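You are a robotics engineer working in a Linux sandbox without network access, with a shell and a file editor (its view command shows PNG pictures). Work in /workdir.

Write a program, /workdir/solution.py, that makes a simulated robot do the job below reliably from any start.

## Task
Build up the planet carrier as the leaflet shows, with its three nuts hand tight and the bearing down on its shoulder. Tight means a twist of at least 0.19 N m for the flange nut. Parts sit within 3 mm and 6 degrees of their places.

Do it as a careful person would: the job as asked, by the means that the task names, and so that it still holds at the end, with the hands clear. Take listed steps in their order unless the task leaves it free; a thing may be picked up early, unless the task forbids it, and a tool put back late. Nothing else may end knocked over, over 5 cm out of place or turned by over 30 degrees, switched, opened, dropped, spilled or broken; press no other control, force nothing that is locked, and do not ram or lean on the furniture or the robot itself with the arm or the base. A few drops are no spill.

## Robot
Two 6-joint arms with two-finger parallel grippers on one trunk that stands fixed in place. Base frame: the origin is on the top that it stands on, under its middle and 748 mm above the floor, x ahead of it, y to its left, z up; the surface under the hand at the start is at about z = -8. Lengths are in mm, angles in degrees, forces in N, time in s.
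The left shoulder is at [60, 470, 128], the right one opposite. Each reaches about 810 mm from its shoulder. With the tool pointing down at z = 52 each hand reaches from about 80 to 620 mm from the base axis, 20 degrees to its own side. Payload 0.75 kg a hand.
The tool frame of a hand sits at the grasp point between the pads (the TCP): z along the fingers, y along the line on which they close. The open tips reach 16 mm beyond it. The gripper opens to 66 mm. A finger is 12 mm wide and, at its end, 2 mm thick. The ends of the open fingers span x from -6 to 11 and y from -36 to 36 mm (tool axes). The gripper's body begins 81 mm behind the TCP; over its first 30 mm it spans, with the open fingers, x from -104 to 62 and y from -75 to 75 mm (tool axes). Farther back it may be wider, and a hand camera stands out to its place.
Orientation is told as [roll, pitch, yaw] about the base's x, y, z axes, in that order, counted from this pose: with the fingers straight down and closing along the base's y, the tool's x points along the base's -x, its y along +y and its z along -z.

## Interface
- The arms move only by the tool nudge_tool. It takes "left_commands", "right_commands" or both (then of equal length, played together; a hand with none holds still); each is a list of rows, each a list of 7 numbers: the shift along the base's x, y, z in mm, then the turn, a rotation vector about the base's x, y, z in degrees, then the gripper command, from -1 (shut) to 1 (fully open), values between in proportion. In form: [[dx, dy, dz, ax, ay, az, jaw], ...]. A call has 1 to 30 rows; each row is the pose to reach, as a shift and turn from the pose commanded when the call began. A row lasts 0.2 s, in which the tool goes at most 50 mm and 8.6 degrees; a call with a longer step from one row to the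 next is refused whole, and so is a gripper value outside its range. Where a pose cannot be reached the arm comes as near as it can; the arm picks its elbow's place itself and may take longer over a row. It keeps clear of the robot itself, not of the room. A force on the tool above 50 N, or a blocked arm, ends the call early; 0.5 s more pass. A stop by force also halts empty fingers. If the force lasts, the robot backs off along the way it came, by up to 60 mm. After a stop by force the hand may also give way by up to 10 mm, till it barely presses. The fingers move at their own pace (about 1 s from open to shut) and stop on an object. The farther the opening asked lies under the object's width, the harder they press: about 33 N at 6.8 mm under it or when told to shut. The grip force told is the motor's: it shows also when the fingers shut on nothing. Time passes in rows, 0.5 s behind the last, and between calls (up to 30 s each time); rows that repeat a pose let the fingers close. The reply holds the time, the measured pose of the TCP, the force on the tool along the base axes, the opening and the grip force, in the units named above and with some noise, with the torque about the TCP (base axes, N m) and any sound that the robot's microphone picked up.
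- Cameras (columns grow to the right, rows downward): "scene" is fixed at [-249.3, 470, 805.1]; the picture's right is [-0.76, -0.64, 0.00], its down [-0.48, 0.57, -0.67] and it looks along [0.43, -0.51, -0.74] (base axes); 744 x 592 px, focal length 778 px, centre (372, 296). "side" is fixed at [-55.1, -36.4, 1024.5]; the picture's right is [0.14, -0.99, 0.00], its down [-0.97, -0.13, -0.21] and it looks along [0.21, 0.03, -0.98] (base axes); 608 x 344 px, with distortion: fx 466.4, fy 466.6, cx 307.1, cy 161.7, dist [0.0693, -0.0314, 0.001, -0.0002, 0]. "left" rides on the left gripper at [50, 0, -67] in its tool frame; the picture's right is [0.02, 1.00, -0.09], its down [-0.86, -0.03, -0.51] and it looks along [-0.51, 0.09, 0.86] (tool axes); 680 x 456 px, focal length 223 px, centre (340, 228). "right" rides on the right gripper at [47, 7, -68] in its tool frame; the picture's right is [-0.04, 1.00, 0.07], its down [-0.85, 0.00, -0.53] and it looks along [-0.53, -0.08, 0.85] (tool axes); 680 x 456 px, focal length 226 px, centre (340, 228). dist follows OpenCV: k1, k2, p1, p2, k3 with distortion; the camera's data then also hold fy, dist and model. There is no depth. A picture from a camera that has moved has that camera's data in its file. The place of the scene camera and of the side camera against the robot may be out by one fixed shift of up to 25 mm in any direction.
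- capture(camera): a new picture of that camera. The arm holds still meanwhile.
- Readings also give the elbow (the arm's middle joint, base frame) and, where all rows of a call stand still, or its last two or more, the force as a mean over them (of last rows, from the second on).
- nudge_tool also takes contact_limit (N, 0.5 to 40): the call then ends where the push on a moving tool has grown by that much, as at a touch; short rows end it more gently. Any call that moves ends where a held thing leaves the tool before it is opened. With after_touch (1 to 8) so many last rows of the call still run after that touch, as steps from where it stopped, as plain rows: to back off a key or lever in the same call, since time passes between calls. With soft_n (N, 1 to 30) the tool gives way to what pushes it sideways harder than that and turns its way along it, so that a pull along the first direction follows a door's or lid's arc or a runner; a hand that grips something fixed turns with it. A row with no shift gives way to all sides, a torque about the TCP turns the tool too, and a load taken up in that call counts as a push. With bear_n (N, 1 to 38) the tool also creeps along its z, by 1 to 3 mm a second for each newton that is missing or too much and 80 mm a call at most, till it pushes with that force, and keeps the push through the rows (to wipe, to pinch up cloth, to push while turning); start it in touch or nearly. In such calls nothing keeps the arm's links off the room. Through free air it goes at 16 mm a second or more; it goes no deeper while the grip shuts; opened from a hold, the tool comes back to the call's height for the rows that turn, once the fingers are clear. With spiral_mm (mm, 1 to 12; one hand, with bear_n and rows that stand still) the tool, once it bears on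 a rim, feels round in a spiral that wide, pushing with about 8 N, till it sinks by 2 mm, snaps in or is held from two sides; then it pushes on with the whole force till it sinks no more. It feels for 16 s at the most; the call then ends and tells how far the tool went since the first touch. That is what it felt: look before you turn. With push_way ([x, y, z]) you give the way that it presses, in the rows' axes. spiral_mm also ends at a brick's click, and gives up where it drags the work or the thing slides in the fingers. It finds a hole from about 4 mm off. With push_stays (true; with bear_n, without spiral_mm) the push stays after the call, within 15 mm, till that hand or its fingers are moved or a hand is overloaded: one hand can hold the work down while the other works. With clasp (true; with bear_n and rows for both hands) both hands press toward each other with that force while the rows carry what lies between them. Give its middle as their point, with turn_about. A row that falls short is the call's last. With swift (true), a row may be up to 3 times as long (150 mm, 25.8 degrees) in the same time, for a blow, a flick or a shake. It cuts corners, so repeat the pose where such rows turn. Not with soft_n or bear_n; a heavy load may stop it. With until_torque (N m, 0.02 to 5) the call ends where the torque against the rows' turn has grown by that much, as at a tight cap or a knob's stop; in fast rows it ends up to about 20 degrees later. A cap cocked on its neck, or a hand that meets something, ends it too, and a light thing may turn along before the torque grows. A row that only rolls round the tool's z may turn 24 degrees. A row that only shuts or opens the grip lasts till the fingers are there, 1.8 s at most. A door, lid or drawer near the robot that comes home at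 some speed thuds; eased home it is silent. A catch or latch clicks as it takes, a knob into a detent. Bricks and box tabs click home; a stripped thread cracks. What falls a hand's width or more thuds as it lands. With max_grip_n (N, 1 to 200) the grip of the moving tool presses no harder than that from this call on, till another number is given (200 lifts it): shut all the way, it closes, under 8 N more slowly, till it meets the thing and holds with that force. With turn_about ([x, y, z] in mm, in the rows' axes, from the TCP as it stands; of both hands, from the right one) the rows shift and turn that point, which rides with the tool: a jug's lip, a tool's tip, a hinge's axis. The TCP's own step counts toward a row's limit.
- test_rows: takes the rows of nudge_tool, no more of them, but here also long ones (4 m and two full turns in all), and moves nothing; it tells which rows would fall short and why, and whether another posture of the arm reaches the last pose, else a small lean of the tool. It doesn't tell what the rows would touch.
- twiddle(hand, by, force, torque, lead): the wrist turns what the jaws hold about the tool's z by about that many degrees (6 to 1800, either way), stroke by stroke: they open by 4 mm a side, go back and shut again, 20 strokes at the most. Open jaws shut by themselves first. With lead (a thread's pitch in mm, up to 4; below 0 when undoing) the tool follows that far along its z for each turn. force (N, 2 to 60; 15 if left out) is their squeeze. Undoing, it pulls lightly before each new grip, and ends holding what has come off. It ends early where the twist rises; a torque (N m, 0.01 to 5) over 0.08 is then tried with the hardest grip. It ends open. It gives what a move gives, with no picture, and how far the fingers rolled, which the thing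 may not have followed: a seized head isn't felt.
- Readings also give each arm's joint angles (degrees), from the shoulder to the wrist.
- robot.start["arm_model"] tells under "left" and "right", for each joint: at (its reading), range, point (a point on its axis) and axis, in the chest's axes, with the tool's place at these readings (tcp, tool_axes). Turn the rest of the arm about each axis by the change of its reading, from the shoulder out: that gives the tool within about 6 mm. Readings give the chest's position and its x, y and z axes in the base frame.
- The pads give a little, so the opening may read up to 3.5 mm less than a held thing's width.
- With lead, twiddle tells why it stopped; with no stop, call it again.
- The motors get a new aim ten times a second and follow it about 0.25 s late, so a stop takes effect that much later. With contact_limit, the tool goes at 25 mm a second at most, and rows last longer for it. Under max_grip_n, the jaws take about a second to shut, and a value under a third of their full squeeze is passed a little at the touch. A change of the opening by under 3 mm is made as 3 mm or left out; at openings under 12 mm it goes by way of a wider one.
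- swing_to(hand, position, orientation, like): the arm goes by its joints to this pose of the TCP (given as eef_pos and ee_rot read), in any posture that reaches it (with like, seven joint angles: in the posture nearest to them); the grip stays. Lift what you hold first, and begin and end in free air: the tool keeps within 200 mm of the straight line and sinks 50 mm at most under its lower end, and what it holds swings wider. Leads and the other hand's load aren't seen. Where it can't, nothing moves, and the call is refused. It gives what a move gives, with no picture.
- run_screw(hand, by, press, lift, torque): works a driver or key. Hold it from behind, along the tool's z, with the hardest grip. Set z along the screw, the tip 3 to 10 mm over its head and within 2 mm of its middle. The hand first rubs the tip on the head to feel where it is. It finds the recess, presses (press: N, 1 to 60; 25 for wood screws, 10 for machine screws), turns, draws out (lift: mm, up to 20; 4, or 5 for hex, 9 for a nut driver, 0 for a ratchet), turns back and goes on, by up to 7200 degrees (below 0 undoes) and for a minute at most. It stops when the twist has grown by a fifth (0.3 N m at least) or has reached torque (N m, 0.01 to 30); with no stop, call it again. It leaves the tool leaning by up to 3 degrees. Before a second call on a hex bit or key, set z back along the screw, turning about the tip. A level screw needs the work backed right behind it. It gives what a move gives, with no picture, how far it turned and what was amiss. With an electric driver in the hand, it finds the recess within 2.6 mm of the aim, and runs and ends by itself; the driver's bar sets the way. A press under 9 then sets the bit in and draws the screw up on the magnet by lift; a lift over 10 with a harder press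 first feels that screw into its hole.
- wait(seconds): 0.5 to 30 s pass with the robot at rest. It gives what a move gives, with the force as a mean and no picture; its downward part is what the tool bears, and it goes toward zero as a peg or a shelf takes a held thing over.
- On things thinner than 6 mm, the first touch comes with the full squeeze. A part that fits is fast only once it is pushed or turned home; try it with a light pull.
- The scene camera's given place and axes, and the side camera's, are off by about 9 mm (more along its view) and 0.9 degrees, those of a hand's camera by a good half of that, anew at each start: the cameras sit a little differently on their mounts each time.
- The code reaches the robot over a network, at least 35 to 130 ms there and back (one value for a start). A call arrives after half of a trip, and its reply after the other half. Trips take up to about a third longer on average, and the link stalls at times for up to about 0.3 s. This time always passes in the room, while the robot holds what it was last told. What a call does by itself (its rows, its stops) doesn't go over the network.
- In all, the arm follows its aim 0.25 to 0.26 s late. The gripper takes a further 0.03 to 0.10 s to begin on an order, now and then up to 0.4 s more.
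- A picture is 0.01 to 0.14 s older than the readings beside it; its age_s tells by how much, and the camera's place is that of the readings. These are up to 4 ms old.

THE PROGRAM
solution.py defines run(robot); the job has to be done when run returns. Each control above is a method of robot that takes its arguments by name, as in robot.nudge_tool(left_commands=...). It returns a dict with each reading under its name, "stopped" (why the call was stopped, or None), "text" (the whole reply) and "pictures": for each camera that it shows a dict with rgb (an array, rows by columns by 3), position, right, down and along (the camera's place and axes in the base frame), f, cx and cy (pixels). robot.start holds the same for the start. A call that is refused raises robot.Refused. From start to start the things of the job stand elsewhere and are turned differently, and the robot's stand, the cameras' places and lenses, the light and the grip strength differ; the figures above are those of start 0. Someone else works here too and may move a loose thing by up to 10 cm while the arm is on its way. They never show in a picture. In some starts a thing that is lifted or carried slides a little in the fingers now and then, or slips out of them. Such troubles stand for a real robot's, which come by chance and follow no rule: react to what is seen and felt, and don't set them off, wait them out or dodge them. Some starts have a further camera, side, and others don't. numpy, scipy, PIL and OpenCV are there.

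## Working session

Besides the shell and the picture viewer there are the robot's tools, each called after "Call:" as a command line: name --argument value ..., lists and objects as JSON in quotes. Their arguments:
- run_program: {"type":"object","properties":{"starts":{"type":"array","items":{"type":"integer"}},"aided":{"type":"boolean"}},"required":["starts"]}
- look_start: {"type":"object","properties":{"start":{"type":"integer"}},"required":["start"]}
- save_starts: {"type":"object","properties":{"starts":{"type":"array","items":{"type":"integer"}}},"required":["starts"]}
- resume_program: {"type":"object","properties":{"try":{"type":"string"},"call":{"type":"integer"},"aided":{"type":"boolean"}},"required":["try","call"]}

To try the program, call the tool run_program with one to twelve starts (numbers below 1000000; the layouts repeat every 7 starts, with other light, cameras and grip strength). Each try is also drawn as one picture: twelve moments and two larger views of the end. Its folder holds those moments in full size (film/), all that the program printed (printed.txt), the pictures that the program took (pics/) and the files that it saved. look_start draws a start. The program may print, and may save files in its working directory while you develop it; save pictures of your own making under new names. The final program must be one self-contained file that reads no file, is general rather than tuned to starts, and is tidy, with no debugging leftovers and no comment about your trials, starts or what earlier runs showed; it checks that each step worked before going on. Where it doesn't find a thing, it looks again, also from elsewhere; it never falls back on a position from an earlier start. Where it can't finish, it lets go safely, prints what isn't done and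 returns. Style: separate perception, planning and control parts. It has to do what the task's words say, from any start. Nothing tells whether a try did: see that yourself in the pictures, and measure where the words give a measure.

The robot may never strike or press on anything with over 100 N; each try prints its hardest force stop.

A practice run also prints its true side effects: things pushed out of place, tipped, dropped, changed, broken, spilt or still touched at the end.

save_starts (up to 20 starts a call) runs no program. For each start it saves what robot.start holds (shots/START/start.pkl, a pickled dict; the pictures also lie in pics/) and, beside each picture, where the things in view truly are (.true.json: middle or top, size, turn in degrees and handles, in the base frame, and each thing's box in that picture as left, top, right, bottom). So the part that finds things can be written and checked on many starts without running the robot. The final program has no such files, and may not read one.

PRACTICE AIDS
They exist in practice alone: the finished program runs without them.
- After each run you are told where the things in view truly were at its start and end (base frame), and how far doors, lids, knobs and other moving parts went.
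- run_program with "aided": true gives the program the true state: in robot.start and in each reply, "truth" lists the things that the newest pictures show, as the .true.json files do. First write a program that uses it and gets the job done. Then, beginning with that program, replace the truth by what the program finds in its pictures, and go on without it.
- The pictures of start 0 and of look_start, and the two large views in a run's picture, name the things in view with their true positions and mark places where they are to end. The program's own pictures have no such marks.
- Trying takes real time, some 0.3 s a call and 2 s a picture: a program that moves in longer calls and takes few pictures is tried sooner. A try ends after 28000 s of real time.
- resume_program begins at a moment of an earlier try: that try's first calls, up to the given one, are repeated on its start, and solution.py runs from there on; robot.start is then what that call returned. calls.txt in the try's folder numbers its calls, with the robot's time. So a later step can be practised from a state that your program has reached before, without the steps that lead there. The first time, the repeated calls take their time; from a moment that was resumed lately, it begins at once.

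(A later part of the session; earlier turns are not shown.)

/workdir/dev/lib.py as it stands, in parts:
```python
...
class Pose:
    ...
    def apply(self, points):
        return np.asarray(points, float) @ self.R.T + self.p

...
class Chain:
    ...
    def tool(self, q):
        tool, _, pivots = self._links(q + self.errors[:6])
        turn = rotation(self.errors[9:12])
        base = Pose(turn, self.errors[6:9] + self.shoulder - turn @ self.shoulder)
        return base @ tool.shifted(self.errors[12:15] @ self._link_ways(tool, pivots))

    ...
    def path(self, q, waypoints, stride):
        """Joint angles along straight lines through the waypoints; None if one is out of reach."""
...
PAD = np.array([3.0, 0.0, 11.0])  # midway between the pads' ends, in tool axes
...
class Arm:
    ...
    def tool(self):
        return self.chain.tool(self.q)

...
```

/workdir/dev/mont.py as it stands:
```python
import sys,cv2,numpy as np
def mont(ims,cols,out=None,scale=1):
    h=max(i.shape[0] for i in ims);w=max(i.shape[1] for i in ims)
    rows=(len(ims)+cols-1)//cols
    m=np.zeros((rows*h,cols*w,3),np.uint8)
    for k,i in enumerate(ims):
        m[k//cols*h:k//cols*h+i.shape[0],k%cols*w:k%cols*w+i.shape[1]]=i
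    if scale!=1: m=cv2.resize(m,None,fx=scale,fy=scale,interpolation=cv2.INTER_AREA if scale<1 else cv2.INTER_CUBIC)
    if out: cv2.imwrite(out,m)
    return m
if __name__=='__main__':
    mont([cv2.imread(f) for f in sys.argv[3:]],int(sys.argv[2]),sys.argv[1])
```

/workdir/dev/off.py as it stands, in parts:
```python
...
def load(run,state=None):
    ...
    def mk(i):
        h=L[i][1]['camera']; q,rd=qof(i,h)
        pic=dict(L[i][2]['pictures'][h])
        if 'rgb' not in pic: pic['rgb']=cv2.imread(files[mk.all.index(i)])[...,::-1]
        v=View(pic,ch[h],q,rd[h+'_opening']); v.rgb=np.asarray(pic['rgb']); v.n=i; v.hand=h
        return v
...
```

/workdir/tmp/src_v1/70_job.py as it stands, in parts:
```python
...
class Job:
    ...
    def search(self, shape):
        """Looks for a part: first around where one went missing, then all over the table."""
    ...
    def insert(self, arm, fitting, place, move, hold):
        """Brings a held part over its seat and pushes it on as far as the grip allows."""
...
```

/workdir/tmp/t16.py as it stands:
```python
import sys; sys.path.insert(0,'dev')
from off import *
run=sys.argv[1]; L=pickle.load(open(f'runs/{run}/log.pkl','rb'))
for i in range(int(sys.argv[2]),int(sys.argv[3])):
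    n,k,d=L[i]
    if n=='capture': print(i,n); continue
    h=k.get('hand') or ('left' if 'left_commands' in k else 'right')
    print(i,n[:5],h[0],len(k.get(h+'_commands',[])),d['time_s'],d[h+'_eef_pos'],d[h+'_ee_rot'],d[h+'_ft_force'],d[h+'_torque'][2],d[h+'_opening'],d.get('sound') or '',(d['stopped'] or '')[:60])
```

```bash
cd /workdir; cat tmp/t29.py | head -20; grep -n -v -E "^found|^  press|^errs|^refresh" runs/027_start52/dbg.txt | sed -n 1,125p | cut -c1-150
```

```text
# track of things of a kind: t29.py run name a b
import pickle,sys,numpy as np
L=pickle.load(open(f'/workdir/runs/{sys.argv[1]}/log.pkl','rb')); seen=[]
for i,(n,k,d) in list(enumerate(L))[:int(sys.argv[4])]:
    for e in d.get('truth') or []:
        if e['name'].split()[-1]==sys.argv[2]:
            c=np.r_[e['centre'],e.get('tilt',0)]
            if not any(np.abs(c-s).max()<float(sys.argv[5] if len(sys.argv)>5 else 1.5) for s in seen):
                seen.append(c)
                r=next(x[2] for x in L[i::-1] if 'left_eef_pos' in x[2])
                if i>=int(sys.argv[3]): print(i,c.astype(int).tolist(),e['yaw'],r['time_s'],end=' | ')
print()
1:calibrated 11 0.30833598117809197 1.9644122487829252
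2:calibrated 11 0.30661840123256956 2.4412669772399864
17:scale 0.9222101817163818 table -3.018083533829756 n 23 20 call 94
20:misfit [0.17 0.22 0.11 0.1  0.31 0.32 0.34 0.14 0.08 0.37 0.33 0.27 0.15 0.09 0.18 0.05 0.21 0.33 0.09 0.19 0.09 0.42 0.19]
21:scan gear [([245.0, 127.0, 7.0], 0, -62, 0.58), ([0.0, 61.0, 20.0], 90, -96, 0.23), ([1.0, 61.0, 20.0], 90, 82, 0.23), ([-1.0, 63.0, 20.0], 90, -10
22:  scan 0 took 93 77 12
23:scan gear [([244.0, 128.0, 7.0], 0, 52, 0.66), ([256.0, 130.0, 20.0], 90, -64, 0.1), ([236.0, 134.0, 20.0], 90, -149, 0.08), ([238.0, 135.0, 20.0],
24:  scan 1 took 1 1 3
25:FOUND 125 gear [244.49 127.64   6.74] 0
26:  truth [-2.5  2.4 -0.7] 0
27:TAKE 127 left pin [208.51 199.97  -4.05] [ 62.  -2. 120.  -3.  64.  -2.]
28:follow pin [-0.24  0.37  1.05] 0.0 0.65 0.65
29:follow pin [ 0.32 -0.19 -0.03] -0.0 0.72 0.72
30:shut [ 0.17  0.24 -0.46] -1.3553629074621085
31:follow pin [-0.22  0.6  -0.09] -0.0 0.63 0.63
32:hold pin [-0.19  0.01  0.33] [-0.01  0.    0.18] 0.6 0.59
33:follow carrier [0.4  0.1  0.12] 0.0 0.8 0.8
34:hold pin [ 0.07 -0.   -0.04] [-0.    0.01 -0.11] 0.67 0.66
35:follow carrier [-0.38 -0.04 -0.14] 0.0 0.83 0.83
36:above 172 [-0.3   0.55  0.01] [70. 37. 70. -3. 75. -2.]
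37:entered [-0.14  0.23 -2.59] 1.2
45:pressed 0.0
46:follow carrier [-0.01 -0.4  -0.3 ] -0.2 0.84 0.84
47:on_seat pin 0.24 0.64 0.0
48:follow carrier [ 0.08 -0.02  0.31] -0.1 0.81 0.81
49:on_seat pin 0.61 0.74 0.0
50:MOUNTED pin 190
51:TAKE 192 left pin [ 40.62 156.87  -3.94] [ 94.  -1. 119.  -3.  64.  38.]
52:follow pin [0.16 0.35 0.91] -0.0 0.68 0.68
53:follow pin [-0.16  0.02 -0.02] 0.0 0.72 0.72
54:shut [-0.12  0.77 -0.02] -1.3553629074621085
55:follow pin [0.12 0.12 0.05] 0.0 0.71 0.71
56:hold pin [-0.01 -0.06  0.42] [-0.01  0.01  0.25] 0.49 0.48
57:follow carrier [-0.39 -0.11  0.18] -0.1 0.75 0.75
58:hold pin [ 0.13 -0.14 -0.34] [-0.01  0.01  0.03] 0.59 0.59
59:follow carrier [ 0.28  0.45 -0.18] 0.0 0.73 0.73
60:above 227 [0.04 0.19 2.45] [ 77.  31.  80.  -3.  71. -25.]
61:entered [ 0.07  0.07 -3.84] 0.0
67:pressed 0.1
68:follow carrier [-0.17 -0.04 -0.28] -0.0 0.68 0.68
69:on_seat pin 0.53 0.59 0.0
70:follow carrier [ 0.07 -0.06  0.17] 0.1 0.73 0.73
71:on_seat pin 0.67 0.69 0.1
72:MOUNTED pin 241
73:TAKE 243 left pin [ 89.48 297.36  -4.23] [ 81. -28. 145.  -3.  65.  -5.]
74:follow pin [0.09 0.51 1.18] 0.0 0.66 0.66
75:follow pin [ 0.1  -0.34 -0.04] 0.0 0.7 0.7
76:shut [-0.15 -0.37 -0.46] -1.3553629074621085
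77:follow pin [-0.38  0.34 -0.12] 0.0 0.56 0.56
78:hold pin [-0.07 -0.    0.26] [ 0.03  0.03 -0.97] 0.65 0.65
79:follow carrier [-0.05 -0.9   0.09] 0.0 0.73 0.73
80:hold pin [ 0.03 -0.04 -0.03] [ 0.01  0.01 -0.15] 0.68 0.7
81:follow carrier [-0.06 -0.07 -0.13] -0.0 0.74 0.74
82:above 289 [ 0.01 -0.63  2.13] [75. 46. 54. -2. 81. 43.]
83:entered [-0.21  1.04 -3.31] -0.4
91:pressed 0.0
92:follow carrier [-0.07  1.5   0.12] 0.1 0.7 0.75
93:on_seat pin 0.04 0.65 0.1
94:follow carrier [-0.37  0.18 -0.15] -0.3 0.73 0.73
95:on_seat pin 0.14 0.73 0.2
96:MOUNTED pin 316
97:TAKE 318 left bush [ 80.   128.82  -3.44] [ 87.   5. 115.  -3.  62.  24.]
98:follow bush [-0.57  0.35  0.4 ] -0.0 0.66 0.66
99:follow bush [ 0.05  0.7  -0.14] 0.0 0.62 0.63
100:shut [-0.18 -0.05 -0.97] -0.527518906902209
101:follow bush [-0.22 -0.28  0.13] 0.0 0.65 0.65
102:hold bush [-0.17 -0.05  0.24] [ 0.03 -0.01 -0.74] 0.67 0.7
103:follow carrier [0.38 0.55 0.26] 0.0 0.77 0.77
104:hold bush [-0.   -0.04 -0.  ] [ 0.01 -0.    0.14] 0.69 0.69
105:follow carrier [ 0.21  0.15 -0.32] -0.1 0.79 0.79
106:above 354 [ 0.54 -0.14  1.  ] [70. 36. 70. -3. 76. -2.]
107:entered [-0.7   0.05 -2.95] 0.30000000000000004
120:pressed 0.2
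121:follow carrier [ 0.06 -0.05 -0.02] -0.0 0.79 0.8
122:on_seat bush -1.52 0.67 0.0
123:follow carrier [-0.07 -0.05  0.07] -0.1 0.78 0.78
124:on_seat bush -1.55 0.61 0.1
125:MOUNTED bush 375
126:TAKE 377 left bush [120.38 211.51  -4.19] [ 77.  -8. 131.  -3.  59.   2.]
127:follow bush [-0.21  0.83  1.17] -0.0 0.01 0.04
128:FAILURE 378 the bush is gone
134:scan bush [([155.0, 254.0, 9.0], 104, 160, 0.13), ([156.0, 257.0, 9.0], 104, 168, 0.12), ([158.0, 271.0, 9.0], 104, 143, 0.12), ([151.0, 270.0, 9.
135:  scan 2 took 4 5 3
136:scan bush [([164.0, 285.0, 8.0], 0, 133, 0.58), ([164.0, 285.0, 8.0], 0, 75, 0.57), ([157.0, 368.0, 9.0], 104, 174, 0.26), ([157.0, 368.0, 9.0], 1
137:  scan 3 took 23 32 6
138:scan bush [([165.0, 284.0, 8.0], 0, -96, 0.58), ([163.0, 284.0, 9.0], 104, -30, 0.23), ([163.0, 284.0, 9.0], 104, -37, 0.22), ([168.0, 285.0, 9.0]
139:  scan 4 took 1 1 3
140:FOUND 409 bush [164.63 284.25   7.52] 0
141:  truth [-2.6  1.8 -0.5] 0
142:TAKE 411 left bush [164.63 284.25  -3.55] [ 62. -18. 140.  -3.  59.  -2.]
143:follow bush [-0.44  0.78  0.52] 0.0 0.65 0.66
144:follow bush [-0.04  0.13 -0.04] 0.0 0.68 0.68
145:shut [ 0.11  1.21 -0.58] -0.8275189069022097
146:follow bush [ 0.05  0.53 -0.03] 0.0 0.66 0.66
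147:hold bush [ 0.15  0.11 -0.29] [ 0.   -0.   -0.12] 0.7 0.71
148:follow carrier [-0.08  0.11  0.49] -0.4 0.7 0.7
149:hold bush [-0.01  0.02 -0.12] [0.   0.   0.06] 0.7 0.7
150:follow carrier [-0.13 -0.18 -0.16] 0.4 0.7 0.7
151:above 445 [-0.08 -0.46  2.68] [ 77.  30.  79.  -3.  72. -26.]
152:entered [-0.23 -0.47 -0.91] 9.1
156:pressed 22.6
157:follow carrier [ 0.08  0.24 -0.04] -0.1 0.68 0.68
158:on_seat bush 33.46 0.39 0.0
159:RETRY
160:hold bush [-0.28 -0.29 -1.68] [-0.01  0.01  0.2 ] 0.44 0.54
161:follow carrier [ 0.01 -0.25  0.05] -0.1 0.64 0.65
162:hold bush [-0.25 -0.08  0.19] [-0.    0.01  0.15] 0.54 0.54
163:follow carrier [-0.05 -0.06 -0.07] 0.0 0.66 0.66
164:above 473 [ 0.12 -0.4   2.46] [ 77.  30.  80.  -3.  72. -26.]
165:entered [ 0.62 -0.38 -2.71] 1.5
174:pressed 12.1
175:follow carrier [-0.08  0.26 -0.04] -0.0 0.66 0.66
176:on_seat bush 9.0 0.39 0.1
177:follow carrier [ 0.17 -0.21 -0.13] 0.2 0.62 0.62
178:on_seat bush 2.04 0.18 0.0
179:FAILURE 492 the bush is not on its seat
183:on_seat bush 5.52 0.1 0.1
184:scan bush [([183.0, -18.0, 21.0], 104, 12, 0.32), ([186.0, -22.0, 21.0], 104, 3, 0.31), ([186.0, -21.0, 20.0], 104, 5, 0.3), ([183.0, -18.0, 21.0]
185:  scan 5 took 10 6 3
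186:scan bush [([185.0, -16.0, 21.0], 104, 23, 0.28), ([185.0, -17.0, 21.0], 104, 9, 0.23), ([187.0, -18.0, 21.0], 104, 7, 0.22), ([187.0, -21.0, 23.0
187:  scan 6 took 3 1 3
188:scan bush [([182.0, -18.0, 21.0], 104, 13, 0.36), ([185.0, -22.0, 21.0], 104, 1, 0.31), ([184.0, -17.0, 21.0], 104, 21, 0.31), ([-5.0, 40.0, 9.0],
189:  scan 7 took 45 35 6
190:scan bush [([185.0, -15.0, 21.0], 104, 23, 0.26), ([185.0, -15.0, 21.0], 104, 24, 0.25), ([184.0, -17.0, 21.0], 104, 12, 0.25), ([187.0, -18.0, 21
191:  scan 8 took 3 1 3
```

```bash
cd /workdir && python3 tmp/t29.py 027_start52 pin 200 520 1; python3 tmp/t29.py 027_start52 bush 440 520 1; sed -n 151,178p runs/027_start52/dbg.txt | cut -c1-100; python3 tmp/t16.py 027_start52 443 492 | cut -c1-170; ls runs/027_start52/ov | awk '$1>"0430" && $1<"0500"' | tr '\n' ' '
```

```text
211 [167, 9, 72, 2] -147.0 332.7 | 214 [170, 1, 67, 0] -147.0 334.9 | 215 [170, 2, 59, 0] -147.0 336.0 | 216 [172, 3, 51, 0] -147.0 337.0 | 217 [172, 3, 49, 0] -147.0 338.0 | 218 [170, 2, 47, 0] -147.0 339.1 | 219 [171, 2, 45, 0] -147.0 340.3 | 220 [170, 3, 43, 0] -147.0 341.3 | 221 [170, 3, 41, 0] -147.0 342.4 | 223 [170, 3, 37, 0] -147.0 343.8 | 224 [171, 4, 35, 0] -147.0 344.8 | 225 [171, 3, 34, 0] -147.0 345.8 | 226 [171, 3, 33, 0] -147.0 346.9 | 227 [171, 3, 31, 0] -147.0 347.9 | 228 [171, 3, 28, 0] -147.0 348.9 | 229 [171, 3, 27, 0] -147.0 350.0 | 231 [171, 3, 25, 0] -147.0 352.1 | 232 [171, 3, 22, 0] -147.0 353.1 | 233 [171, 3, 20, 0] -147.0 354.1 | 234 [171, 3, 18, 0] -147.0 355.2 | 260 [86, 299, 16, 0] -85.0 384.2 | 262 [142, 117, 71, 1] -58.0 387.8 | 263 [194, -53, 73, 2] -33.0 390.8 | 266 [195, -60, 65, 0] -33.0 393.0 | 267 [197, -58, 56, 0] -32.0 394.1 | 268 [197, -57, 51, 0] -32.0 395.1 | 269 [198, -57, 48, 0] -32.0 396.2 | 270 [199, -59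, 48, 0] -32.0 397.2 | 271 [197, -58, 43, 0] -32.0 398.3 | 273 [196, -56, 40, 1] -32.0 400.4 | 274 [197, -59, 39, 0] -32.0 401.5 | 275 [198, -58, 39, 0] -32.0 402.5 | 277 [197, -58, 38, 0] -32.0 404.6 | 278 [196, -56, 38, 1] -32.0 405.6 | 279 [196, -55, 38, 1] -32.0 406.7 | 280 [197, -58, 38, 1] -32.0 407.7 | 281 [198, -58, 40, 0] -32.0 408.8 | 283 [198, -60, 40, 0] -32.0 410.2 | 284 [198, -58, 37, 0] -32.0 411.3 | 286 [197, -59, 35, 0] -32.0 413.3 | 287 [197, -58, 32, 0] -32.0 414.4 | 288 [197, -59, 31, 1] -32.0 415.4 | 290 [196, -57, 30, 1] -33.0 417.5 | 291 [197, -57, 30, 1] -33.0 418.6 | 293 [198, -60, 30, 1] -33.0 420.7 | 294 [197, -60, 29, 1] -33.0 421.7 | 295 [197, -58, 29, 1] -33.0 422.7 | 296 [197, -59, 29, 1] -33.0 423.8 | 297 [197, -59, 28, 1] -33.0 424.8 | 298 [197, -58, 27, 1] -33.0 425.8 | 300 [197, -57, 23, 1] -33.0 427.9 | 302 [197, -58, 23, 1] -33.0 430.0 | 304 [197, -57, 25, 1] -33.0 432.2 | 306 [197, -57, 22, 1] -34.0 434.4 | 307 [171, 4, 18, 0] -148.0 435.4 | 307 [197, -57, 21, 0] -34.0 435.4 | 308 [197, -57, 19, 0] -34.0 436.5 | 309 [197, -57, 18, 0] -34.0 437.5 | 310 [196, -57, 18, 0] -34.0 438.6 | 312 [236, -4, 18, 0] -116.0 441.1 | 312 [171, 5, 18, 0] -148.0 441.1 | 312 [196, -56, 18, 0] -34.0 441.1 | 358 [236, -3, 18, 0] -116.0 491.3 | 359 [236, -3, 18, 1] -116.0 492.4 | 360 [236, -4, 18, 1] -116.0 493.4 | 361 [236, -3, 18, 2] -116.0 494.4 | 448 [171, 5, 18, 2] -148.0 620.1 | 449 [171, 5, 18, 1] -148.0 621.1 | 450 [170, 6, 18, 2] -148.0 622.2 | 451 [170, 5, 18, 2] -148.0 623.2 | 452 [170, 6, 18, 4] -148.0 624.2 | 456 [171, 4, 18, 2] -148.0 628.6 | 458 [171, 4, 18, 3] -148.0 631.1 | 460 [170, 7, 29, 2] -150.0 633.1 | 462 [170, 7, 29, 1] -150.0 633.1 | 464 [171, 5, 28, 9] -150.0 636.0 | 465 [174, -10, 16, 90] -171.0 637.0 | 484 [174, -11, 16, 90] -171.0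 657.0 | 485 [174, -11, 16, 88] -171.0 658.1 | 486 [175, -12, 16, 89] -171.0 659.1 | 488 [175, -12, 16, 88] -171.0 661.6 | 489 [175, -11, 16, 87] -171.0 661.6 | 490 [174, -13, 16, 90] -172.0 663.5 | 
440 [171, 3, 61, 0] -112.0 611.7 | 442 [170, 5, 56, 0] -112.0 613.3 | 443 [169, 5, 53, 0] -112.0 614.4 | 444 [170, 4, 52, 0] -112.0 615.7 | 445 [170, 3, 51, 0] -112.0 616.9 | 446 [171, 2, 50, 0] -112.0 618.0 | 447 [171, 2, 49, 0] -112.0 619.0 | 448 [171, 3, 49, 0] -112.0 620.1 | 451 [170, 2, 48, 6] -112.0 623.2 | 452 [170, 3, 48, 6] -112.0 624.2 | 454 [170, 3, 48, 8] -111.0 626.4 | 455 [170, 3, 44, 11] -111.0 627.4 | 456 [170, 2, 44, 12] -111.0 628.6 | 457 [170, 1, 44, 13] -111.0 629.7 | 458 [170, 1, 44, 14] -111.0 631.1 | 460 [169, 5, 58, 13] -111.0 633.1 | 461 [169, 5, 59, 13] -111.0 633.1 | 463 [169, 4, 59, 12] -111.0 634.9 | 464 [171, 2, 59, 12] -111.0 636.0 | 465 [171, 2, 58, 12] -112.0 637.0 | 466 [171, 5, 53, 12] -112.0 638.1 | 467 [171, 4, 53, 12] -112.0 639.2 | 472 [171, 3, 52, 12] -112.0 644.4 | 473 [171, 4, 50, 12] -112.0 645.5 | 474 [170, 4, 49, 12] -112.0 646.5 | 476 [171, 5, 49, 12] -112.0 648.6 | 477 [171, 4, 47, 12] -112.0 649.7 | 478 [171, 4, 47, 11] -112.0 650.7 | 479 [171, 4, 45, 11] -112.0 651.7 | 480 [171, 3, 44, 11] -112.0 652.8 | 481 [171, 4, 42, 11] -112.0 653.9 | 482 [170, 5, 37, 11] -112.0 654.9 | 483 [171, 4, 37, 11] -112.0 656.0 | 484 [171, 5, 36, 5] -112.0 657.0 | 485 [171, 7, 34, 6] -111.0 658.1 | 486 [172, 6, 33, 10] -110.0 659.1 | 487 [172, 6, 33, 11] -110.0 660.2 | 489 [172, 7, 33, 11] -110.0 661.6 | 490 [174, 11, 27, 40] -108.0 663.5 | 
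above 445 [-0.08 -0.46  2.68] [ 77.  30.  79.  -3.  72. -26.]
entered [-0.23 -0.47 -0.91] 9.1
  press [ 0.3 -0.7 -4.3] 6.1 11.0 19.0
  press [ 0.4 -1.5 -4.9] 5.1 16.6 19.0
  press [ 0.3 -2.1 -5.1] 4.0 14.6 19.0
pressed 22.6
follow carrier [ 0.08  0.24 -0.04] -0.1 0.68 0.68
on_seat bush 33.46 0.39 0.0
RETRY
hold bush [-0.28 -0.29 -1.68] [-0.01  0.01  0.2 ] 0.44 0.54
follow carrier [ 0.01 -0.25  0.05] -0.1 0.64 0.65
hold bush [-0.25 -0.08  0.19] [-0.    0.01  0.15] 0.54 0.54
follow carrier [-0.05 -0.06 -0.07] 0.0 0.66 0.66
above 473 [ 0.12 -0.4   2.46] [ 77.  30.  80.  -3.  72. -26.]
entered [ 0.62 -0.38 -2.71] 1.5
  press [-0.6 -0.7 -0.9] 0.0 0.8 19.0
  press [-0.7  0.4 -3.8] 2.0 1.0 19.0
  press [-1.   0.5 -7.9] 1.0 0.8 19.0
  press [-0.7 -0.3 -7.9] 0.0 4.2 19.0
  press [ -0.7   0.2 -10. ] 2.0 7.5 19.0
  press [ -0.2   1.7 -12.5] 5.0 9.2 19.3
  press [  0.5   1.1 -13.7] 7.6 14.1 18.8
  press [  0.6   1.  -13.8] 7.3 15.1 18.8
pressed 12.1
follow carrier [-0.08  0.26 -0.04] -0.0 0.66 0.66
on_seat bush 9.0 0.39 0.1
follow carrier [ 0.17 -0.21 -0.13] 0.2 0.62 0.62
on_seat bush 2.04 0.18 0.0
443 nudge l 2 614.4 [174.7, 6.6, 61.1] [1.1, 2.9, -103.6] [-0.1, 1.9, 0.7] 0.01 19.0  
444 nudge l 2 615.7 [175.1, 4.9, 59.7] [1.3, 2.6, -103.6] [-0.1, 1.1, 1.3] -0.04 19.0  
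445 nudge l 2 616.9 [175.3, 4.4, 58.6] [1.4, 2.6, -103.5] [0.3, 1.8, 1.3] -0.01 19.0  
446 nudge l 2 618.0 [176.1, 3.3, 58.1] [1.7, 2.3, -103.4] [1.0, -1.2, 0.7] -0.06 19.0  
447 nudge l 2 619.0 [176.1, 3.4, 56.8] [1.8, 2.3, -103.4] [0.6, -4.1, 7.8] 0.03 19.0  
448 nudge l 2 620.1 [176.0, 4.5, 56.7] [1.7, 2.5, -103.4] [0.5, -3.3, 7.4] 0.02 19.0  
449 nudge l 2 621.1 [176.0, 4.2, 56.7] [1.7, 2.4, -103.4] [1.5, -1.2, 6.4] 0.02 19.0  
450 nudge l 2 622.2 [175.8, 4.7, 56.7] [1.6, 2.6, -104.1] [0.6, 2.0, 7.3] 0.05 19.0  
451 nudge l 2 623.2 [175.2, 3.3, 55.4] [1.6, 2.1, -104.0] [1.6, -2.7, 10.1] -0.08 19.0  
452 nudge l 2 624.2 [175.2, 4.6, 55.4] [1.5, 2.3, -103.9] [1.5, -1.2, 8.8] -0.04 19.0  
453 nudge l 2 625.3 [175.2, 4.6, 55.4] [1.5, 2.3, -103.9] [0.7, -1.8, 9.2] 0.01 19.0  
454 nudge l 2 626.4 [175.1, 4.5, 55.0] [1.5, 2.3, -103.3] [0.2, 0.7, 10.4] -0.04 19.0  
455 nudge l 2 627.4 [175.3, 3.8, 50.7] [1.7, 2.4, -103.4] [1.7, -1.4, 11.0] 0.06 19.0  
456 nudge l 2 628.6 [175.4, 3.1, 50.1] [1.8, 2.1, -103.4] [-0.9, -0.4, 16.6] 0.02 19.0  
457 nudge l 2 629.7 [175.3, 2.6, 49.9] [1.9, 1.9, -103.3] [0.1, 0.0, 14.6] -0.04 19.0  
458 nudge l 4 631.1 [175.2, 2.1, 50.0] [2.1, 1.8, -103.4] [0.8, -0.3, 8.9] -0.02 19.0  
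459 capture
460 nudge l 5 633.1 [174.4, 5.8, 64.7] [1.4, 3.3, -103.2] [0.2, 0.2, -3.0] 0.01 19.0  
461 capture
462 capture
463 nudge l 2 634.9 [174.4, 5.1, 65.5] [1.4, 3.3, -103.4] [1.1, 0.9, -2.0] 0.01 19.0  
464 nudge l 2 636.0 [176.3, 2.6, 65.9] [2.1, 2.7, -103.6] [0.3, -1.6, -0.8] 0.01 19.0  
465 nudge l 2 637.0 [176.1, 3.2, 64.1] [2.1, 2.7, -104.0] [1.0, -3.8, -0.6] 0.05 19.0  
466 nudge l 2 638.1 [175.5, 5.6, 59.9] [1.9, 3.0, -104.0] [1.6, -6.3, -0.5] 0.03 19.0  
467 nudge l 2 639.2 [175.5, 5.3, 59.7] [2.0, 2.9, -104.1] [1.0, -6.5, -0.1] 0.02 19.0  
468 nudge l 2 640.2 [175.6, 5.1, 59.6] [2.0, 2.8, -104.1] [1.1, -4.4, -0.3] 0.03 19.0  
469 nudge l 2 641.2 [175.6, 5.8, 58.9] [2.0, 2.9, -104.1] [0.1, -1.6, -0.6] -0.03 19.0  
470 nudge l 2 642.3 [175.7, 5.6, 58.9] [2.0, 2.8, -104.1] [0.0, -0.9, 0.5] -0.02 19.0  
471 nudge l 2 643.4 [175.9, 4.5, 59.1] [2.1, 2.6, -104.1] [0.3, -2.6, 0.6] 0.0 19.0  
472 nudge l 2 644.4 [176.0, 4.1, 58.8] [2.2, 2.5, -104.1] [1.1, -2.5, 1.4] 0.01 19.0  
473 nudge l 2 645.5 [175.8, 5.0, 56.9] [2.1, 2.5, -104.1] [-0.4, -3.0, 0.1] 0.06 19.0  
474 nudge l 2 646.5 [174.8, 5.0, 55.6] [1.9, 2.4, -104.2] [-0.1, -2.7, 1.0] 0.03 19.0  
475 nudge l 2 647.6 [174.8, 5.2, 55.5] [1.9, 2.4, -104.2] [-0.3, -0.4, 1.1] -0.08 19.0  
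476 nudge l 2 648.6 [175.7, 5.4, 55.4] [1.9, 2.5, -104.2] [0.3, -0.7, 1.1] -0.06 19.0  
477 nudge l 2 649.7 [175.6, 5.3, 53.7] [1.9, 2.5, -104.2] [0.3, 1.3, 0.6] 0.0 19.0  
478 nudge l 2 650.7 [176.3, 5.0, 53.0] [2.0, 2.4, -104.1] [-0.2, -1.1, 1.7] 0.03 19.0  
479 nudge l 2 651.7 [176.3, 5.1, 51.7] [2.0, 2.4, -104.1] [-0.3, -0.5, 1.6] 0.0 19.0  
480 nudge l 2 652.8 [175.7, 4.5, 50.8] [1.8, 2.2, -104.2] [-0.5, -1.3, 0.8] 0.06 19.0  
481 nudge l 2 653.9 [175.6, 5.6, 47.9] [1.8, 2.2, -104.3] [0.6, -0.9, 1.0] 0.03 19.0  
482 nudge l 2 654.9 [175.3, 5.6, 43.8] [1.7, 2.4, -104.3] [0.0, 0.6, 0.8] 0.06 19.0  
483 nudge l 2 656.0 [175.6, 4.9, 43.7] [1.8, 2.1, -104.3] [0.1, -1.3, 4.2] 0.06 19.0  
484 nudge l 2 657.0 [175.6, 5.5, 41.6] [1.9, 2.0, -104.3] [0.3, -1.5, 7.5] -0.01 19.0  
485 nudge l 2 658.1 [176.1, 6.9, 39.2] [1.8, 2.3, -104.3] [-0.1, 3.2, 9.2] 0.04 19.3  
486 nudge l 2 659.1 [176.7, 6.3, 38.0] [2.0, 2.2, -104.3] [-0.1, 3.8, 14.1] 0.03 18.8  
487 nudge l 2 660.2 [176.8, 6.2, 37.9] [2.0, 2.2, -104.3] [-0.7, 4.0, 15.1] -0.01 18.8  
488 nudge l 4 661.6 [176.7, 6.4, 37.9] [1.9, 2.2, -104.3] [0.9, 1.4, 5.3] 0.02 18.8  
489 capture
490 nudge l 3 663.5 [176.1, 6.8, 37.9] [1.7, 2.3, -104.3] [-0.4, -0.9, 0.7] 0.02 35.0  
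491 nudge l 5 665.1 [175.0, 11.8, 58.2] [0.9, 3.8, -104.3] [-0.6, 0.7, -2.5] -0.02 35.0  
0432_follow.jpg 0432_hold.jpg 0441_follow.jpg 0441_hold.jpg 0459_follow.jpg 0459_seat.jpg 0461_follow.jpg 0461_hold.jpg 0462_follow.jpg 0462_hold.jpg 0489_follow.jpg 0489_seat.jpg 0492_follow.jpg 0492_seat.jpg 
```

```bash
cd /workdir; cat > tmp/t52.py <<'E'
# per insertion: true lateral offset, height over entry, force for calls after 'above'
import glob,re,pickle,sys,numpy as np
sys.path.insert(0,'dev')
from off import *
OUT=[]
for f in sorted(glob.glob('runs/02[5-9]*/dbg.txt')):
    run=f.split('/')[1]; L,ch,S,mk=load(run); lines=open(f).read().split('\n'); name=None
    for j,l in enumerate(lines):
        if l.startswith('hold '): name=l.split()[1]
        if l.startswith('above'):
            n=int(l.split()[1]); m0=np.array(re.search(r'\[(.*?)\]',l).group(1).split(),float)
            nxt=next(x for x in lines[j+1:] if x.startswith(('RETRY','MOUNTED','FAILURE','TAMP','range')))
            h='left' if 'left_commands' in L[n][1] else 'right'; rows=[]
            p0=ch[h].tool(mk.q(n,h)[0]).apply(PAD+(0,0,10)); f0=L[n][2][h+'_ft_force'][2]
            for i in range(n,n+14):
                if L[i][0]!='nudge_tool': break
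                p=ch[h].tool(mk.q(i,h)[0]).apply(PAD+(0,0,10)); T=[e for e in L[i][2].get('truth') or [] if e['name'].split()[-1]==name]
                e=min(T,key=lambda e:np.linalg.norm(e['centre']-p)) if T else {}
                rows.append((*(p-p0+m0),L[i][2][h+'_ft_force'][2]-f0,e.get('tilt',-1)))
            OUT.append((run,n,name,nxt.split()[0],np.array(rows)))
pickle.dump(OUT,open('tmp/ins.pkl','wb'))
E
python3 tmp/t52.py; python3 - <<'E'
import pickle,numpy as np,collections
O=pickle.load(open('/workdir/tmp/ins.pkl','rb'))
C=collections.Counter()
for run,n,name,res,r in O:
    C[name]+=1
    hit=(r[:,3]>3.5)&(r[:,2]>-2.5)
    if hit.any(): C[name,'hit']+=1
    if res=='RETRY' or (hit.any() and name in('bush','pin','gear','cover')) or r[:,4].max()>4:
        print(run[-8:],n,name,res,' '.join('%.1f/%.1f/%d%s'%(np.hypot(x,y),z,f,'t%d'%t if t>2 else '') for x,y,z,f,t in r[:11]))
print(C)
E
```

```text
_start36 653 gear TAMP 0.6/2.4/0 0.1/-0.2/0 0.3/-0.5/0 0.4/-1.2/1 0.6/-1.3/1 0.5/-1.3/4 1.0/-1.5/3 1.7/-1.5/7 1.5/-2.9/5 1.6/-3.0/4 1.9/-4.5/11
_start36 728 gear TAMP 0.6/1.5/0 1.8/0.1/0 1.0/-1.2/0 1.2/-1.4/2 1.9/-1.7/6 1.1/-1.6/3 1.1/-1.6/3 0.9/-1.8/5 0.9/-1.8/5 1.0/-3.6/8 1.4/-3.7/9
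_start42 492 gear TAMP 0.4/2.7/0 1.2/-1.3/-1 1.4/-1.3/0 1.3/-1.3/-1 0.7/-1.3/-1 0.1/-0.4/-1 2.7/-0.5/2 2.7/-0.8/-1 1.3/0.4/0 2.7/0.7/1 0.2/-1.2/1
_start42 587 gear TAMP 0.9/2.5/0 2.4/2.4/0 2.0/1.1/1 2.0/-0.8/0 1.4/-1.1/1 0.7/-2.2/3 0.6/-2.2/2 1.1/-2.2/8 2.6/-2.3/10 2.2/-4.4/9 2.6/-4.9/12
_start42 699 gear TAMP 0.5/1.0/0 0.6/0.5/0 0.5/-1.5/1 0.8/-1.8/6 0.9/-1.9/6 1.7/-1.8/8 1.6/-1.9/7 1.3/-1.9/9 1.6/-1.9/10 1.0/-5.0/10 1.7/-5.9/17
_start43 132 pin MOUNTED 0.5/2.0/0 0.6/-1.1/0 0.8/-1.2/0 0.2/-1.0/0 0.3/-1.0/0 0.7/-0.9/0 1.0/-0.7/0 0.1/-1.0/0 0.1/-1.0/0 0.4/-1.9/2 0.4/-1.9/1
_start43 245 pin MOUNTED 0.7/0.1/0 1.0/0.1/0 1.8/0.1/2 1.9/0.1/0 1.1/-0.3/0 1.0/-0.7/1 0.4/-2.0/2 0.4/-2.0/3 0.2/-5.3/1 0.2/-5.3/1 0.5/-5.3/0
_start43 609 gear FAILURE 0.9/0.3/0 1.5/0.4/0 0.8/-0.4/-1 1.5/-0.8/0 1.7/-1.0/1 1.6/-1.0/1 0.5/-1.6/0 0.2/-2.2/5 0.7/-2.1/7 0.9/-2.5/12 0.5/-3.0/1
_start43 778 gear TAMP 0.6/2.4/0 1.5/-0.8/-2 0.2/-1.8/1 0.2/-1.7/0 0.2/-1.7/1 1.1/-1.9/5 0.7/-3.1/5 0.6/-3.8/3 0.7/-4.0/11 0.7/-4.7/12 0.7/-6.1/14
_start43 855 gear TAMP 0.4/2.9/0 0.6/2.8/1 0.4/1.3/1 0.5/0.4/0 0.7/-0.9/0 0.7/-1.4/4 0.6/-1.4/5 0.6/-1.4/4 0.7/-1.4/6 0.8/-1.4/8 0.7/-1.4/9
_start43 1003 nut RETRY 0.8/1.5/0 1.4/2.3/0 2.2/2.5/1 2.7/1.9/2 0.8/0.7/2 0.1/-0.2/1 0.2/-0.6/1 0.3/-0.9/7 0.3/-2.1/4 0.3/-2.2/7 1.4/-0.0/4
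_start45 606 gear MOUNTED 0.6/1.5/0 0.3/-1.0/1 0.7/-1.0/2 0.7/-1.1/3 0.3/-2.0/4 0.3/-2.0/7 0.2/-2.3/11 0.8/-10.2/9 0.4/-17.4/10 0.1/-20.3/15 0.0/-20.3/14
_start46 249 pin MOUNTED 0.5/0.5/0 0.7/0.5/0 0.4/0.1/1 0.2/0.1/1 0.6/-1.5/0 1.7/-1.5/3 1.4/-1.7/2 1.3/-1.8/3 0.6/-5.3/0 0.9/-6.5/0 0.9/-6.5/0
_start46 766 cover MOUNTED 0.9/0.8/0 0.9/0.8/0 0.6/0.7/1 0.2/0.0/1 1.2/-0.3/2 1.2/-0.5/6 0.7/-4.0/1 0.7/-4.0/0 0.6/-4.5/2 0.6/-7.4/3 0.6/-12.2/3
_start47 585 gear RETRY 0.9/0.8/0 0.5/0.8/0 0.6/-0.3/0 1.9/-0.3/1 0.8/-2.0/3 1.0/-2.1/4 1.3/-2.1/6 1.2/-1.9/8 1.2/-1.9/13 1.0/-2.0/3
_start47 604 gear TAMP 0.1/2.7/0 0.2/2.0/0 0.6/2.0/0 0.6/2.0/0 0.2/-1.2/1 0.5/-1.3/0 0.6/-1.6/0 0.5/-1.9/2 0.6/-2.0/5 0.2/-2.0/1 0.2/-2.0/0
_start47 845 gear TAMP 0.6/1.1/0 0.7/-0.2/0 0.6/-1.2/0 0.3/-2.0/2 0.3/-2.0/7 0.3/-2.0/8 0.4/-2.1/10 0.5/-5.1/13 0.5/-6.3/15 0.5/-6.3/14 0.4/-6.2/2
_start48 496 gear RETRY 0.9/1.2/0 0.7/1.2/0 1.0/-0.7/0 1.8/-0.9/2 1.6/-1.1/3 1.2/-1.4/2 0.3/-1.9/2 0.3/-1.9/7 0.3/-1.9/7 0.5/-1.9/8 0.7/-1.9/11
_start48 524 gear TAMP 0.7/3.0/0 0.2/2.8/1 0.5/2.5/2 0.5/1.6/1 0.5/1.5/1 0.4/-0.3/1 0.3/-0.7/1 0.7/-1.1/1 0.4/-1.9/4 0.7/-1.9/5 0.7/-1.9/6
_start48 617 gear TAMP 0.5/0.3/0 0.1/-1.3/0 0.3/-1.7/4 0.4/-1.8/2 0.4/-1.8/4 0.7/-2.1/5 1.0/-2.8/4 1.2/-3.7/8 0.9/-5.7/11 0.8/-6.5/15 1.3/-7.1/15
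_start48 691 gear TAMP 0.3/2.8/0 0.2/2.8/0 0.7/0.4/1 0.7/-1.7/1 0.7/-1.7/1 0.7/-1.7/2 0.2/-2.1/5 0.6/-2.8/6 0.6/-3.9/7 0.8/-5.9/12 0.8/-5.9/17
_start51 242 pin MOUNTED 0.7/1.3/0 0.7/0.8/0 0.5/-0.9/-1 0.5/-1.8/0 1.5/-1.7/1 1.0/-2.2/4 1.0/-2.2/6 0.2/-9.4/0 0.3/-13.2/5 0.3/-13.3/0
_start51 467 gear RETRY 0.7/0.7/0 1.1/-0.7/-2 0.8/-0.7/0 0.4/-1.6/6 1.0/-1.8/7 1.6/-2.2/5t3 1.5/-2.2/5t3 1.5/-2.4/7t4 1.0/-6.6/8t6 1.1/-9.1/13t6 1.0/-9.9/17t6
_start36 436 pin MOUNTED 0.4/0.1/0t180 0.4/0.1/0t180 1.2/-0.1/0t180 1.8/-0.0/0t180 2.0/-0.0/0t180 0.6/-0.4/0t180 0.8/-1.3/2t180 0.2/-1.8/2t180 0.2/-1.8/1t180 0.2/-3.6/2t180 0.5/-3.7/0t180
_start36 896 gear TAMP 0.4/2.9/0 2.3/2.9/0 1.8/1.7/0 1.7/1.0/0 0.2/-1.8/2 0.2/-1.9/1 0.1/-1.9/4 0.5/-1.8/4 0.9/-2.1/6 2.1/-1.9/4 3.1/-3.5/7
_start36 986 gear TAMP 1.0/1.6/0 0.3/-0.1/-1 0.6/0.0/0 0.8/-1.4/0 0.7/-1.7/1 0.3/-1.8/0 0.3/-1.8/1 0.6/-1.5/3 0.7/-1.5/2 1.4/-1.6/4 2.3/-1.6/4
_start36 1083 cover MOUNTED 0.8/0.9/0 1.4/0.9/2 2.2/0.8/1 2.1/0.7/2 0.7/0.7/2 0.8/0.7/2 0.1/-1.2/2 0.2/-1.4/3 0.6/-1.8/3 0.1/-2.9/4 1.4/-3.0/2
_start41 481 gear MOUNTED 0.6/1.4/0 1.1/1.5/1 2.5/1.5/2 0.6/-0.1/2 0.2/-0.5/2 0.2/-0.7/2 0.2/-1.2/2 0.9/-1.9/2 0.8/-2.2/5 0.9/-2.2/7 1.2/-2.1/4
_start41 542 gear MOUNTED 0.4/0.4/0 0.1/0.4/0 0.9/0.1/0 0.9/-0.7/0 0.7/-2.0/1 0.3/-2.2/0 1.1/-2.3/7 1.2/-3.3/3 0.8/-4.3/6 0.3/-7.8/9 0.8/-9.6/13
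_start41 599 gear MOUNTED 0.3/0.6/0 0.5/0.6/0 0.6/-0.1/0 0.2/-1.4/0 0.2/-1.9/0 0.4/-2.2/3 0.3/-2.2/2 0.3/-2.2/3 1.4/-3.2/1 1.3/-6.1/6 1.0/-6.6/7
_start41 669 cover MOUNTED 0.8/0.7/0 0.4/1.0/0 0.4/1.0/0 1.9/0.5/1 1.5/0.0/2 1.4/-0.3/5 0.9/-1.1/4 0.2/-3.0/2 0.2/-3.1/1 0.6/-3.1/2 0.7/-6.2/2
_start52 172 pin MOUNTED 0.6/0.0/0 0.3/0.0/0 1.8/-0.1/0 1.5/-0.3/1 0.4/-1.2/0 0.7/-1.3/3 0.3/-2.6/1 0.5/-3.3/1 0.3/-3.8/1 0.4/-7.2/1 0.4/-11.0/3
_start52 289 pin MOUNTED 0.6/2.1/0 0.7/1.6/0 0.7/1.6/0 0.9/1.6/0 2.3/1.3/0 1.6/0.1/0 0.1/-0.3/0 0.4/-0.4/0 0.8/-0.5/1 0.1/-1.5/2 0.1/-1.5/3
_start52 445 bush RETRY 0.5/2.7/0 1.9/2.2/0 1.8/0.9/6 0.8/0.8/6 1.0/0.8/5 0.6/0.8/6 1.8/-0.5/8t6 0.4/-0.5/7t6 0.4/-0.5/7t6 0.5/-0.9/9t8 1.2/-5.2/9t11
_start52 473 bush FAILURE 0.4/2.5/0t12 1.0/1.2/0t12 1.0/1.1/1t12 0.0/1.0/1t12 0.2/-0.7/0t12 0.8/-1.4/1t11 0.7/-2.7/1t11 1.1/-3.6/0t11 0.1/-6.5/0t11 0.4/-10.6/0t11 0.7/-10.7/4t11
_start53 534 gear TAMP 0.4/1.2/0 0.7/1.3/1 1.0/-0.9/1 0.8/-1.7/5 0.8/-1.7/7 0.7/-1.7/6 0.7/-1.7/6 0.7/-1.7/8 0.7/-1.7/9 1.0/-4.4/12 1.0/-4.4/10
_start54 496 gear TAMP 0.5/2.3/0 1.4/-0.4/-1 0.3/-1.6/1 0.3/-1.7/8 0.4/-1.8/8 0.7/-2.1/8 0.3/-4.5/8t3 0.4/-5.4/9t3 0.4/-7.4/13t3 1.2/-8.2/16t3 1.2/-8.2/14t3
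_start54 626 gear MOUNTED 0.4/1.5/0 0.3/1.0/0 0.3/0.4/1 0.3/0.3/2 1.2/0.6/3 1.2/-1.7/5 1.1/-2.9/4 1.1/-2.9/3 1.1/-4.6/6 1.2/-5.4/6 0.9/-10.7/5
_start55 203 pin MOUNTED 0.6/0.2/0 0.6/0.2/1 0.6/0.2/1 1.0/0.1/1 1.5/0.1/0 0.6/-1.6/4 0.6/-1.7/2 0.4/-3.1/3 0.6/-3.1/0 0.5/-3.7/1 0.5/-4.2/2
_start55 439 bush MOUNTED 0.1/3.0/0 1.4/3.1/0 0.7/0.6/0 0.8/-0.6/0 1.1/-0.6/0 0.9/-1.3/0 1.5/-1.5/1 1.5/-1.9/5 0.7/-3.4/1 1.0/-4.9/1 0.7/-6.4/0
_start55 574 gear TAMP 0.4/1.0/0 0.7/0.5/1 0.9/0.1/0 0.3/-0.9/0 0.3/-2.0/2 0.3/-2.0/3 0.6/-2.0/5 0.6/-2.0/7 0.6/-2.0/9 0.8/-4.0/8 0.8/-4.0/7
_start56 488 gear MOUNTED 0.7/1.5/0 0.8/-0.1/-1 0.9/-0.1/-1 1.0/-0.1/0 1.1/-0.6/3 1.3/-0.5/2 0.8/-1.7/5 0.4/-1.4/0 0.4/-1.4/1 0.1/-1.1/0 0.7/-1.1/0
_start56 554 gear MOUNTED 0.6/1.5/0 0.5/1.0/2 1.4/-1.3/1 0.4/-1.9/1 0.8/-2.2/6 0.4/-5.9/4 0.4/-8.0/8 0.3/-13.8/6 0.4/-17.9/7 0.3/-22.3/6 0.5/-22.9/8
_start57 618 gear TAMP 0.5/1.5/0 2.7/1.7/1 2.5/1.8/0 0.6/1.5/0 1.4/1.7/0 0.6/0.4/1 0.7/-1.1/1 0.7/-2.2/1 0.1/-2.2/1 0.3/-2.3/4 0.4/-2.3/6
_start57 707 gear TAMP 0.5/1.8/0 0.4/0.1/0 0.0/-0.6/0 0.3/-2.0/0 0.3/-2.0/8 0.3/-2.7/6 0.4/-3.9/11 0.4/-3.9/8 0.3/-4.5/13 0.2/-5.7/12 0.2/-5.8/15
_start57 778 gear TAMP 0.5/2.0/0 0.7/2.2/0 1.7/2.1/1 1.0/-0.2/0 0.5/-1.6/0 0.3/-1.9/1 0.4/-1.9/2 0.7/-1.9/3 1.3/-2.1/5 1.4/-2.1/3 1.4/-3.2/7
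_start57 1087 nut RETRY 0.5/0.2/0 0.3/0.4/0 0.3/0.3/0 1.6/0.4/1 1.9/0.1/1 1.1/0.1/1 0.4/-1.1/0 0.4/-1.1/1 0.6/-1.2/1 0.5/-1.2/7 0.4/-1.2/6
_start58 142 pin MOUNTED 0.9/0.8/0 0.7/0.6/1 1.3/0.8/2 2.6/0.5/3 1.1/0.6/2 0.4/-0.3/2 0.2/-1.1/2 0.2/-2.7/4 1.5/-3.3/1 1.1/-6.2/1 1.4/-10.3/3
_start58 296 pin MOUNTED 0.6/1.3/0t180 0.8/-0.1/0t180 0.4/-1.7/0t180 0.5/-4.3/0t180 0.5/-6.8/0t180 0.5/-8.9/0t180 0.6/-11.9/3t180 0.4/-11.8/5t180 0.5/-11.8/10t179 0.5/-11.8/13t180 0.4/-11.8/6t180
_start58 750 gear TAMP 1.2/1.1/0 0.2/2.9/0 0.8/3.0/0 2.6/1.7/1 0.5/-1.4/1 0.3/-2.2/5 0.8/-2.2/3 1.6/-2.5/11 1.5/-2.5/11 1.4/-4.4/8 1.4/-4.4/7
_start59 268 pin MOUNTED 1.0/0.6/0 1.1/0.6/0 0.8/0.6/1 0.5/-1.4/0 0.6/-1.4/1 0.8/-2.0/6 1.2/-2.0/8 0.6/-8.1/0 0.8/-11.6/6 0.8/-11.7/10 0.8/-11.7/11
_start59 531 gear TAMP 0.5/0.6/0 0.4/0.6/0 1.1/0.9/1 0.8/0.9/2 1.0/0.8/2 1.5/0.1/2 0.8/-0.6/2 0.8/-2.3/2 1.0/-2.3/1 0.3/-2.3/3 0.3/-2.3/5
_start59 609 gear TAMP 0.4/2.9/0 0.3/1.1/0 0.3/-1.3/0 1.2/-1.2/1 1.1/-1.5/7 1.0/-1.6/9 0.8/-2.0/12 0.2/-4.6/3
_start59 686 gear TAMP 0.5/2.2/0 2.1/-0.1/2 2.1/-0.1/2 1.0/-1.6/0 0.8/-1.6/0 0.8/-1.6/0 0.1/-1.5/0 0.7/-1.4/4 0.4/-2.1/9 0.4/-2.0/9 0.4/-2.1/9
_start59 1008 nut RETRY 1.0/0.3/0 0.5/0.4/1 1.0/0.3/1 1.2/0.3/2 1.2/0.3/3 0.7/-0.2/3 0.5/-0.8/6 0.6/-0.9/11 0.5/-0.9/7 0.4/-0.8/0
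_start60 252 pin MOUNTED 0.9/0.0/0 0.3/-0.2/0 0.5/-0.3/0 0.8/-1.4/0 0.7/-1.8/1 1.1/-1.8/3 1.0/-2.0/3 0.4/-4.6/2 0.3/-6.3/0 0.4/-6.3/0 1.3/-6.9/2
_start60 486 bush MOUNTED 1.1/0.3/0 0.7/1.2/0 1.9/1.2/0 2.8/1.1/2 1.9/-1.1/0 0.9/-1.2/1 1.2/-2.1/3 1.3/-2.1/1 2.4/-1.9/2 2.2/-2.8/3 0.2/-9.4/3
_start60 552 gear TAMP 0.6/0.2/0 0.3/0.2/0 0.8/0.0/0 0.2/-1.2/2 0.2/-1.2/6 0.2/-1.2/4 0.2/-1.2/10 0.1/-1.5/9 0.2/-5.6/9 0.2/-7.8/12 0.2/-8.4/15
_start60 631 gear TAMP 0.5/1.5/0 0.6/0.2/0 1.2/-1.2/0 0.4/-2.1/1 0.4/-2.1/0 0.4/-2.1/5 0.3/-2.3/9 0.6/-4.8/12 0.5/-5.3/11 0.2/-6.3/17 0.1/-6.3/15
_start60 712 gear RETRY 1.2/0.8/0 0.3/1.7/1 0.5/1.7/2 2.3/1.5/2 2.8/1.1/3 1.3/-0.4/3 0.3/-0.7/3 0.1/-1.1/3 0.1/-2.1/3 0.6/-2.2/3 0.9/-2.1/4
_start60 755 gear TAMP 0.8/0.2/0 0.7/0.4/1 0.4/1.2/0 2.3/1.1/1 1.3/0.7/1 1.9/0.5/3 2.0/0.5/1 0.9/-0.7/2 0.8/-2.3/3 0.8/-2.3/2 0.6/-2.3/2
_start61 182 pin MOUNTED 0.3/2.8/0 0.4/1.6/0 0.4/0.2/1 0.6/-1.3/0 0.5/-2.3/2 0.5/-2.3/4 0.2/-6.6/0 0.3/-11.6/0 0.3/-12.5/4 0.3/-12.5/11 0.2/-12.5/11
_start61 455 gear TAMP 0.1/0.9/0 1.1/0.8/0 1.2/0.5/0 0.1/-1.7/3 0.1/-1.7/4 0.1/-1.7/8 0.1/-1.7/9 0.3/-5.8/7 0.3/-6.3/12 0.3/-7.8/11 0.4/-9.5/14
_start61 588 gear TAMP 0.5/2.6/0 0.5/1.8/0 1.4/-1.1/-1 0.5/-1.7/2 0.5/-1.7/3 0.6/-1.8/8 0.5/-1.8/5 0.5/-1.8/9 0.5/-1.8/12 0.2/-6.4/10 0.4/-7.2/15
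Counter({'gear': 64, 'pin': 63, 'bush': 63, 'nut': 63, ('gear', 'hit'): 41, ('nut', 'hit'): 23, 'cover': 20, 'bearing': 20, ('pin', 'hit'): 11, ('bearing', 'hit'): 5, ('cover', 'hit'): 3, ('bush', 'hit'): 3})
```

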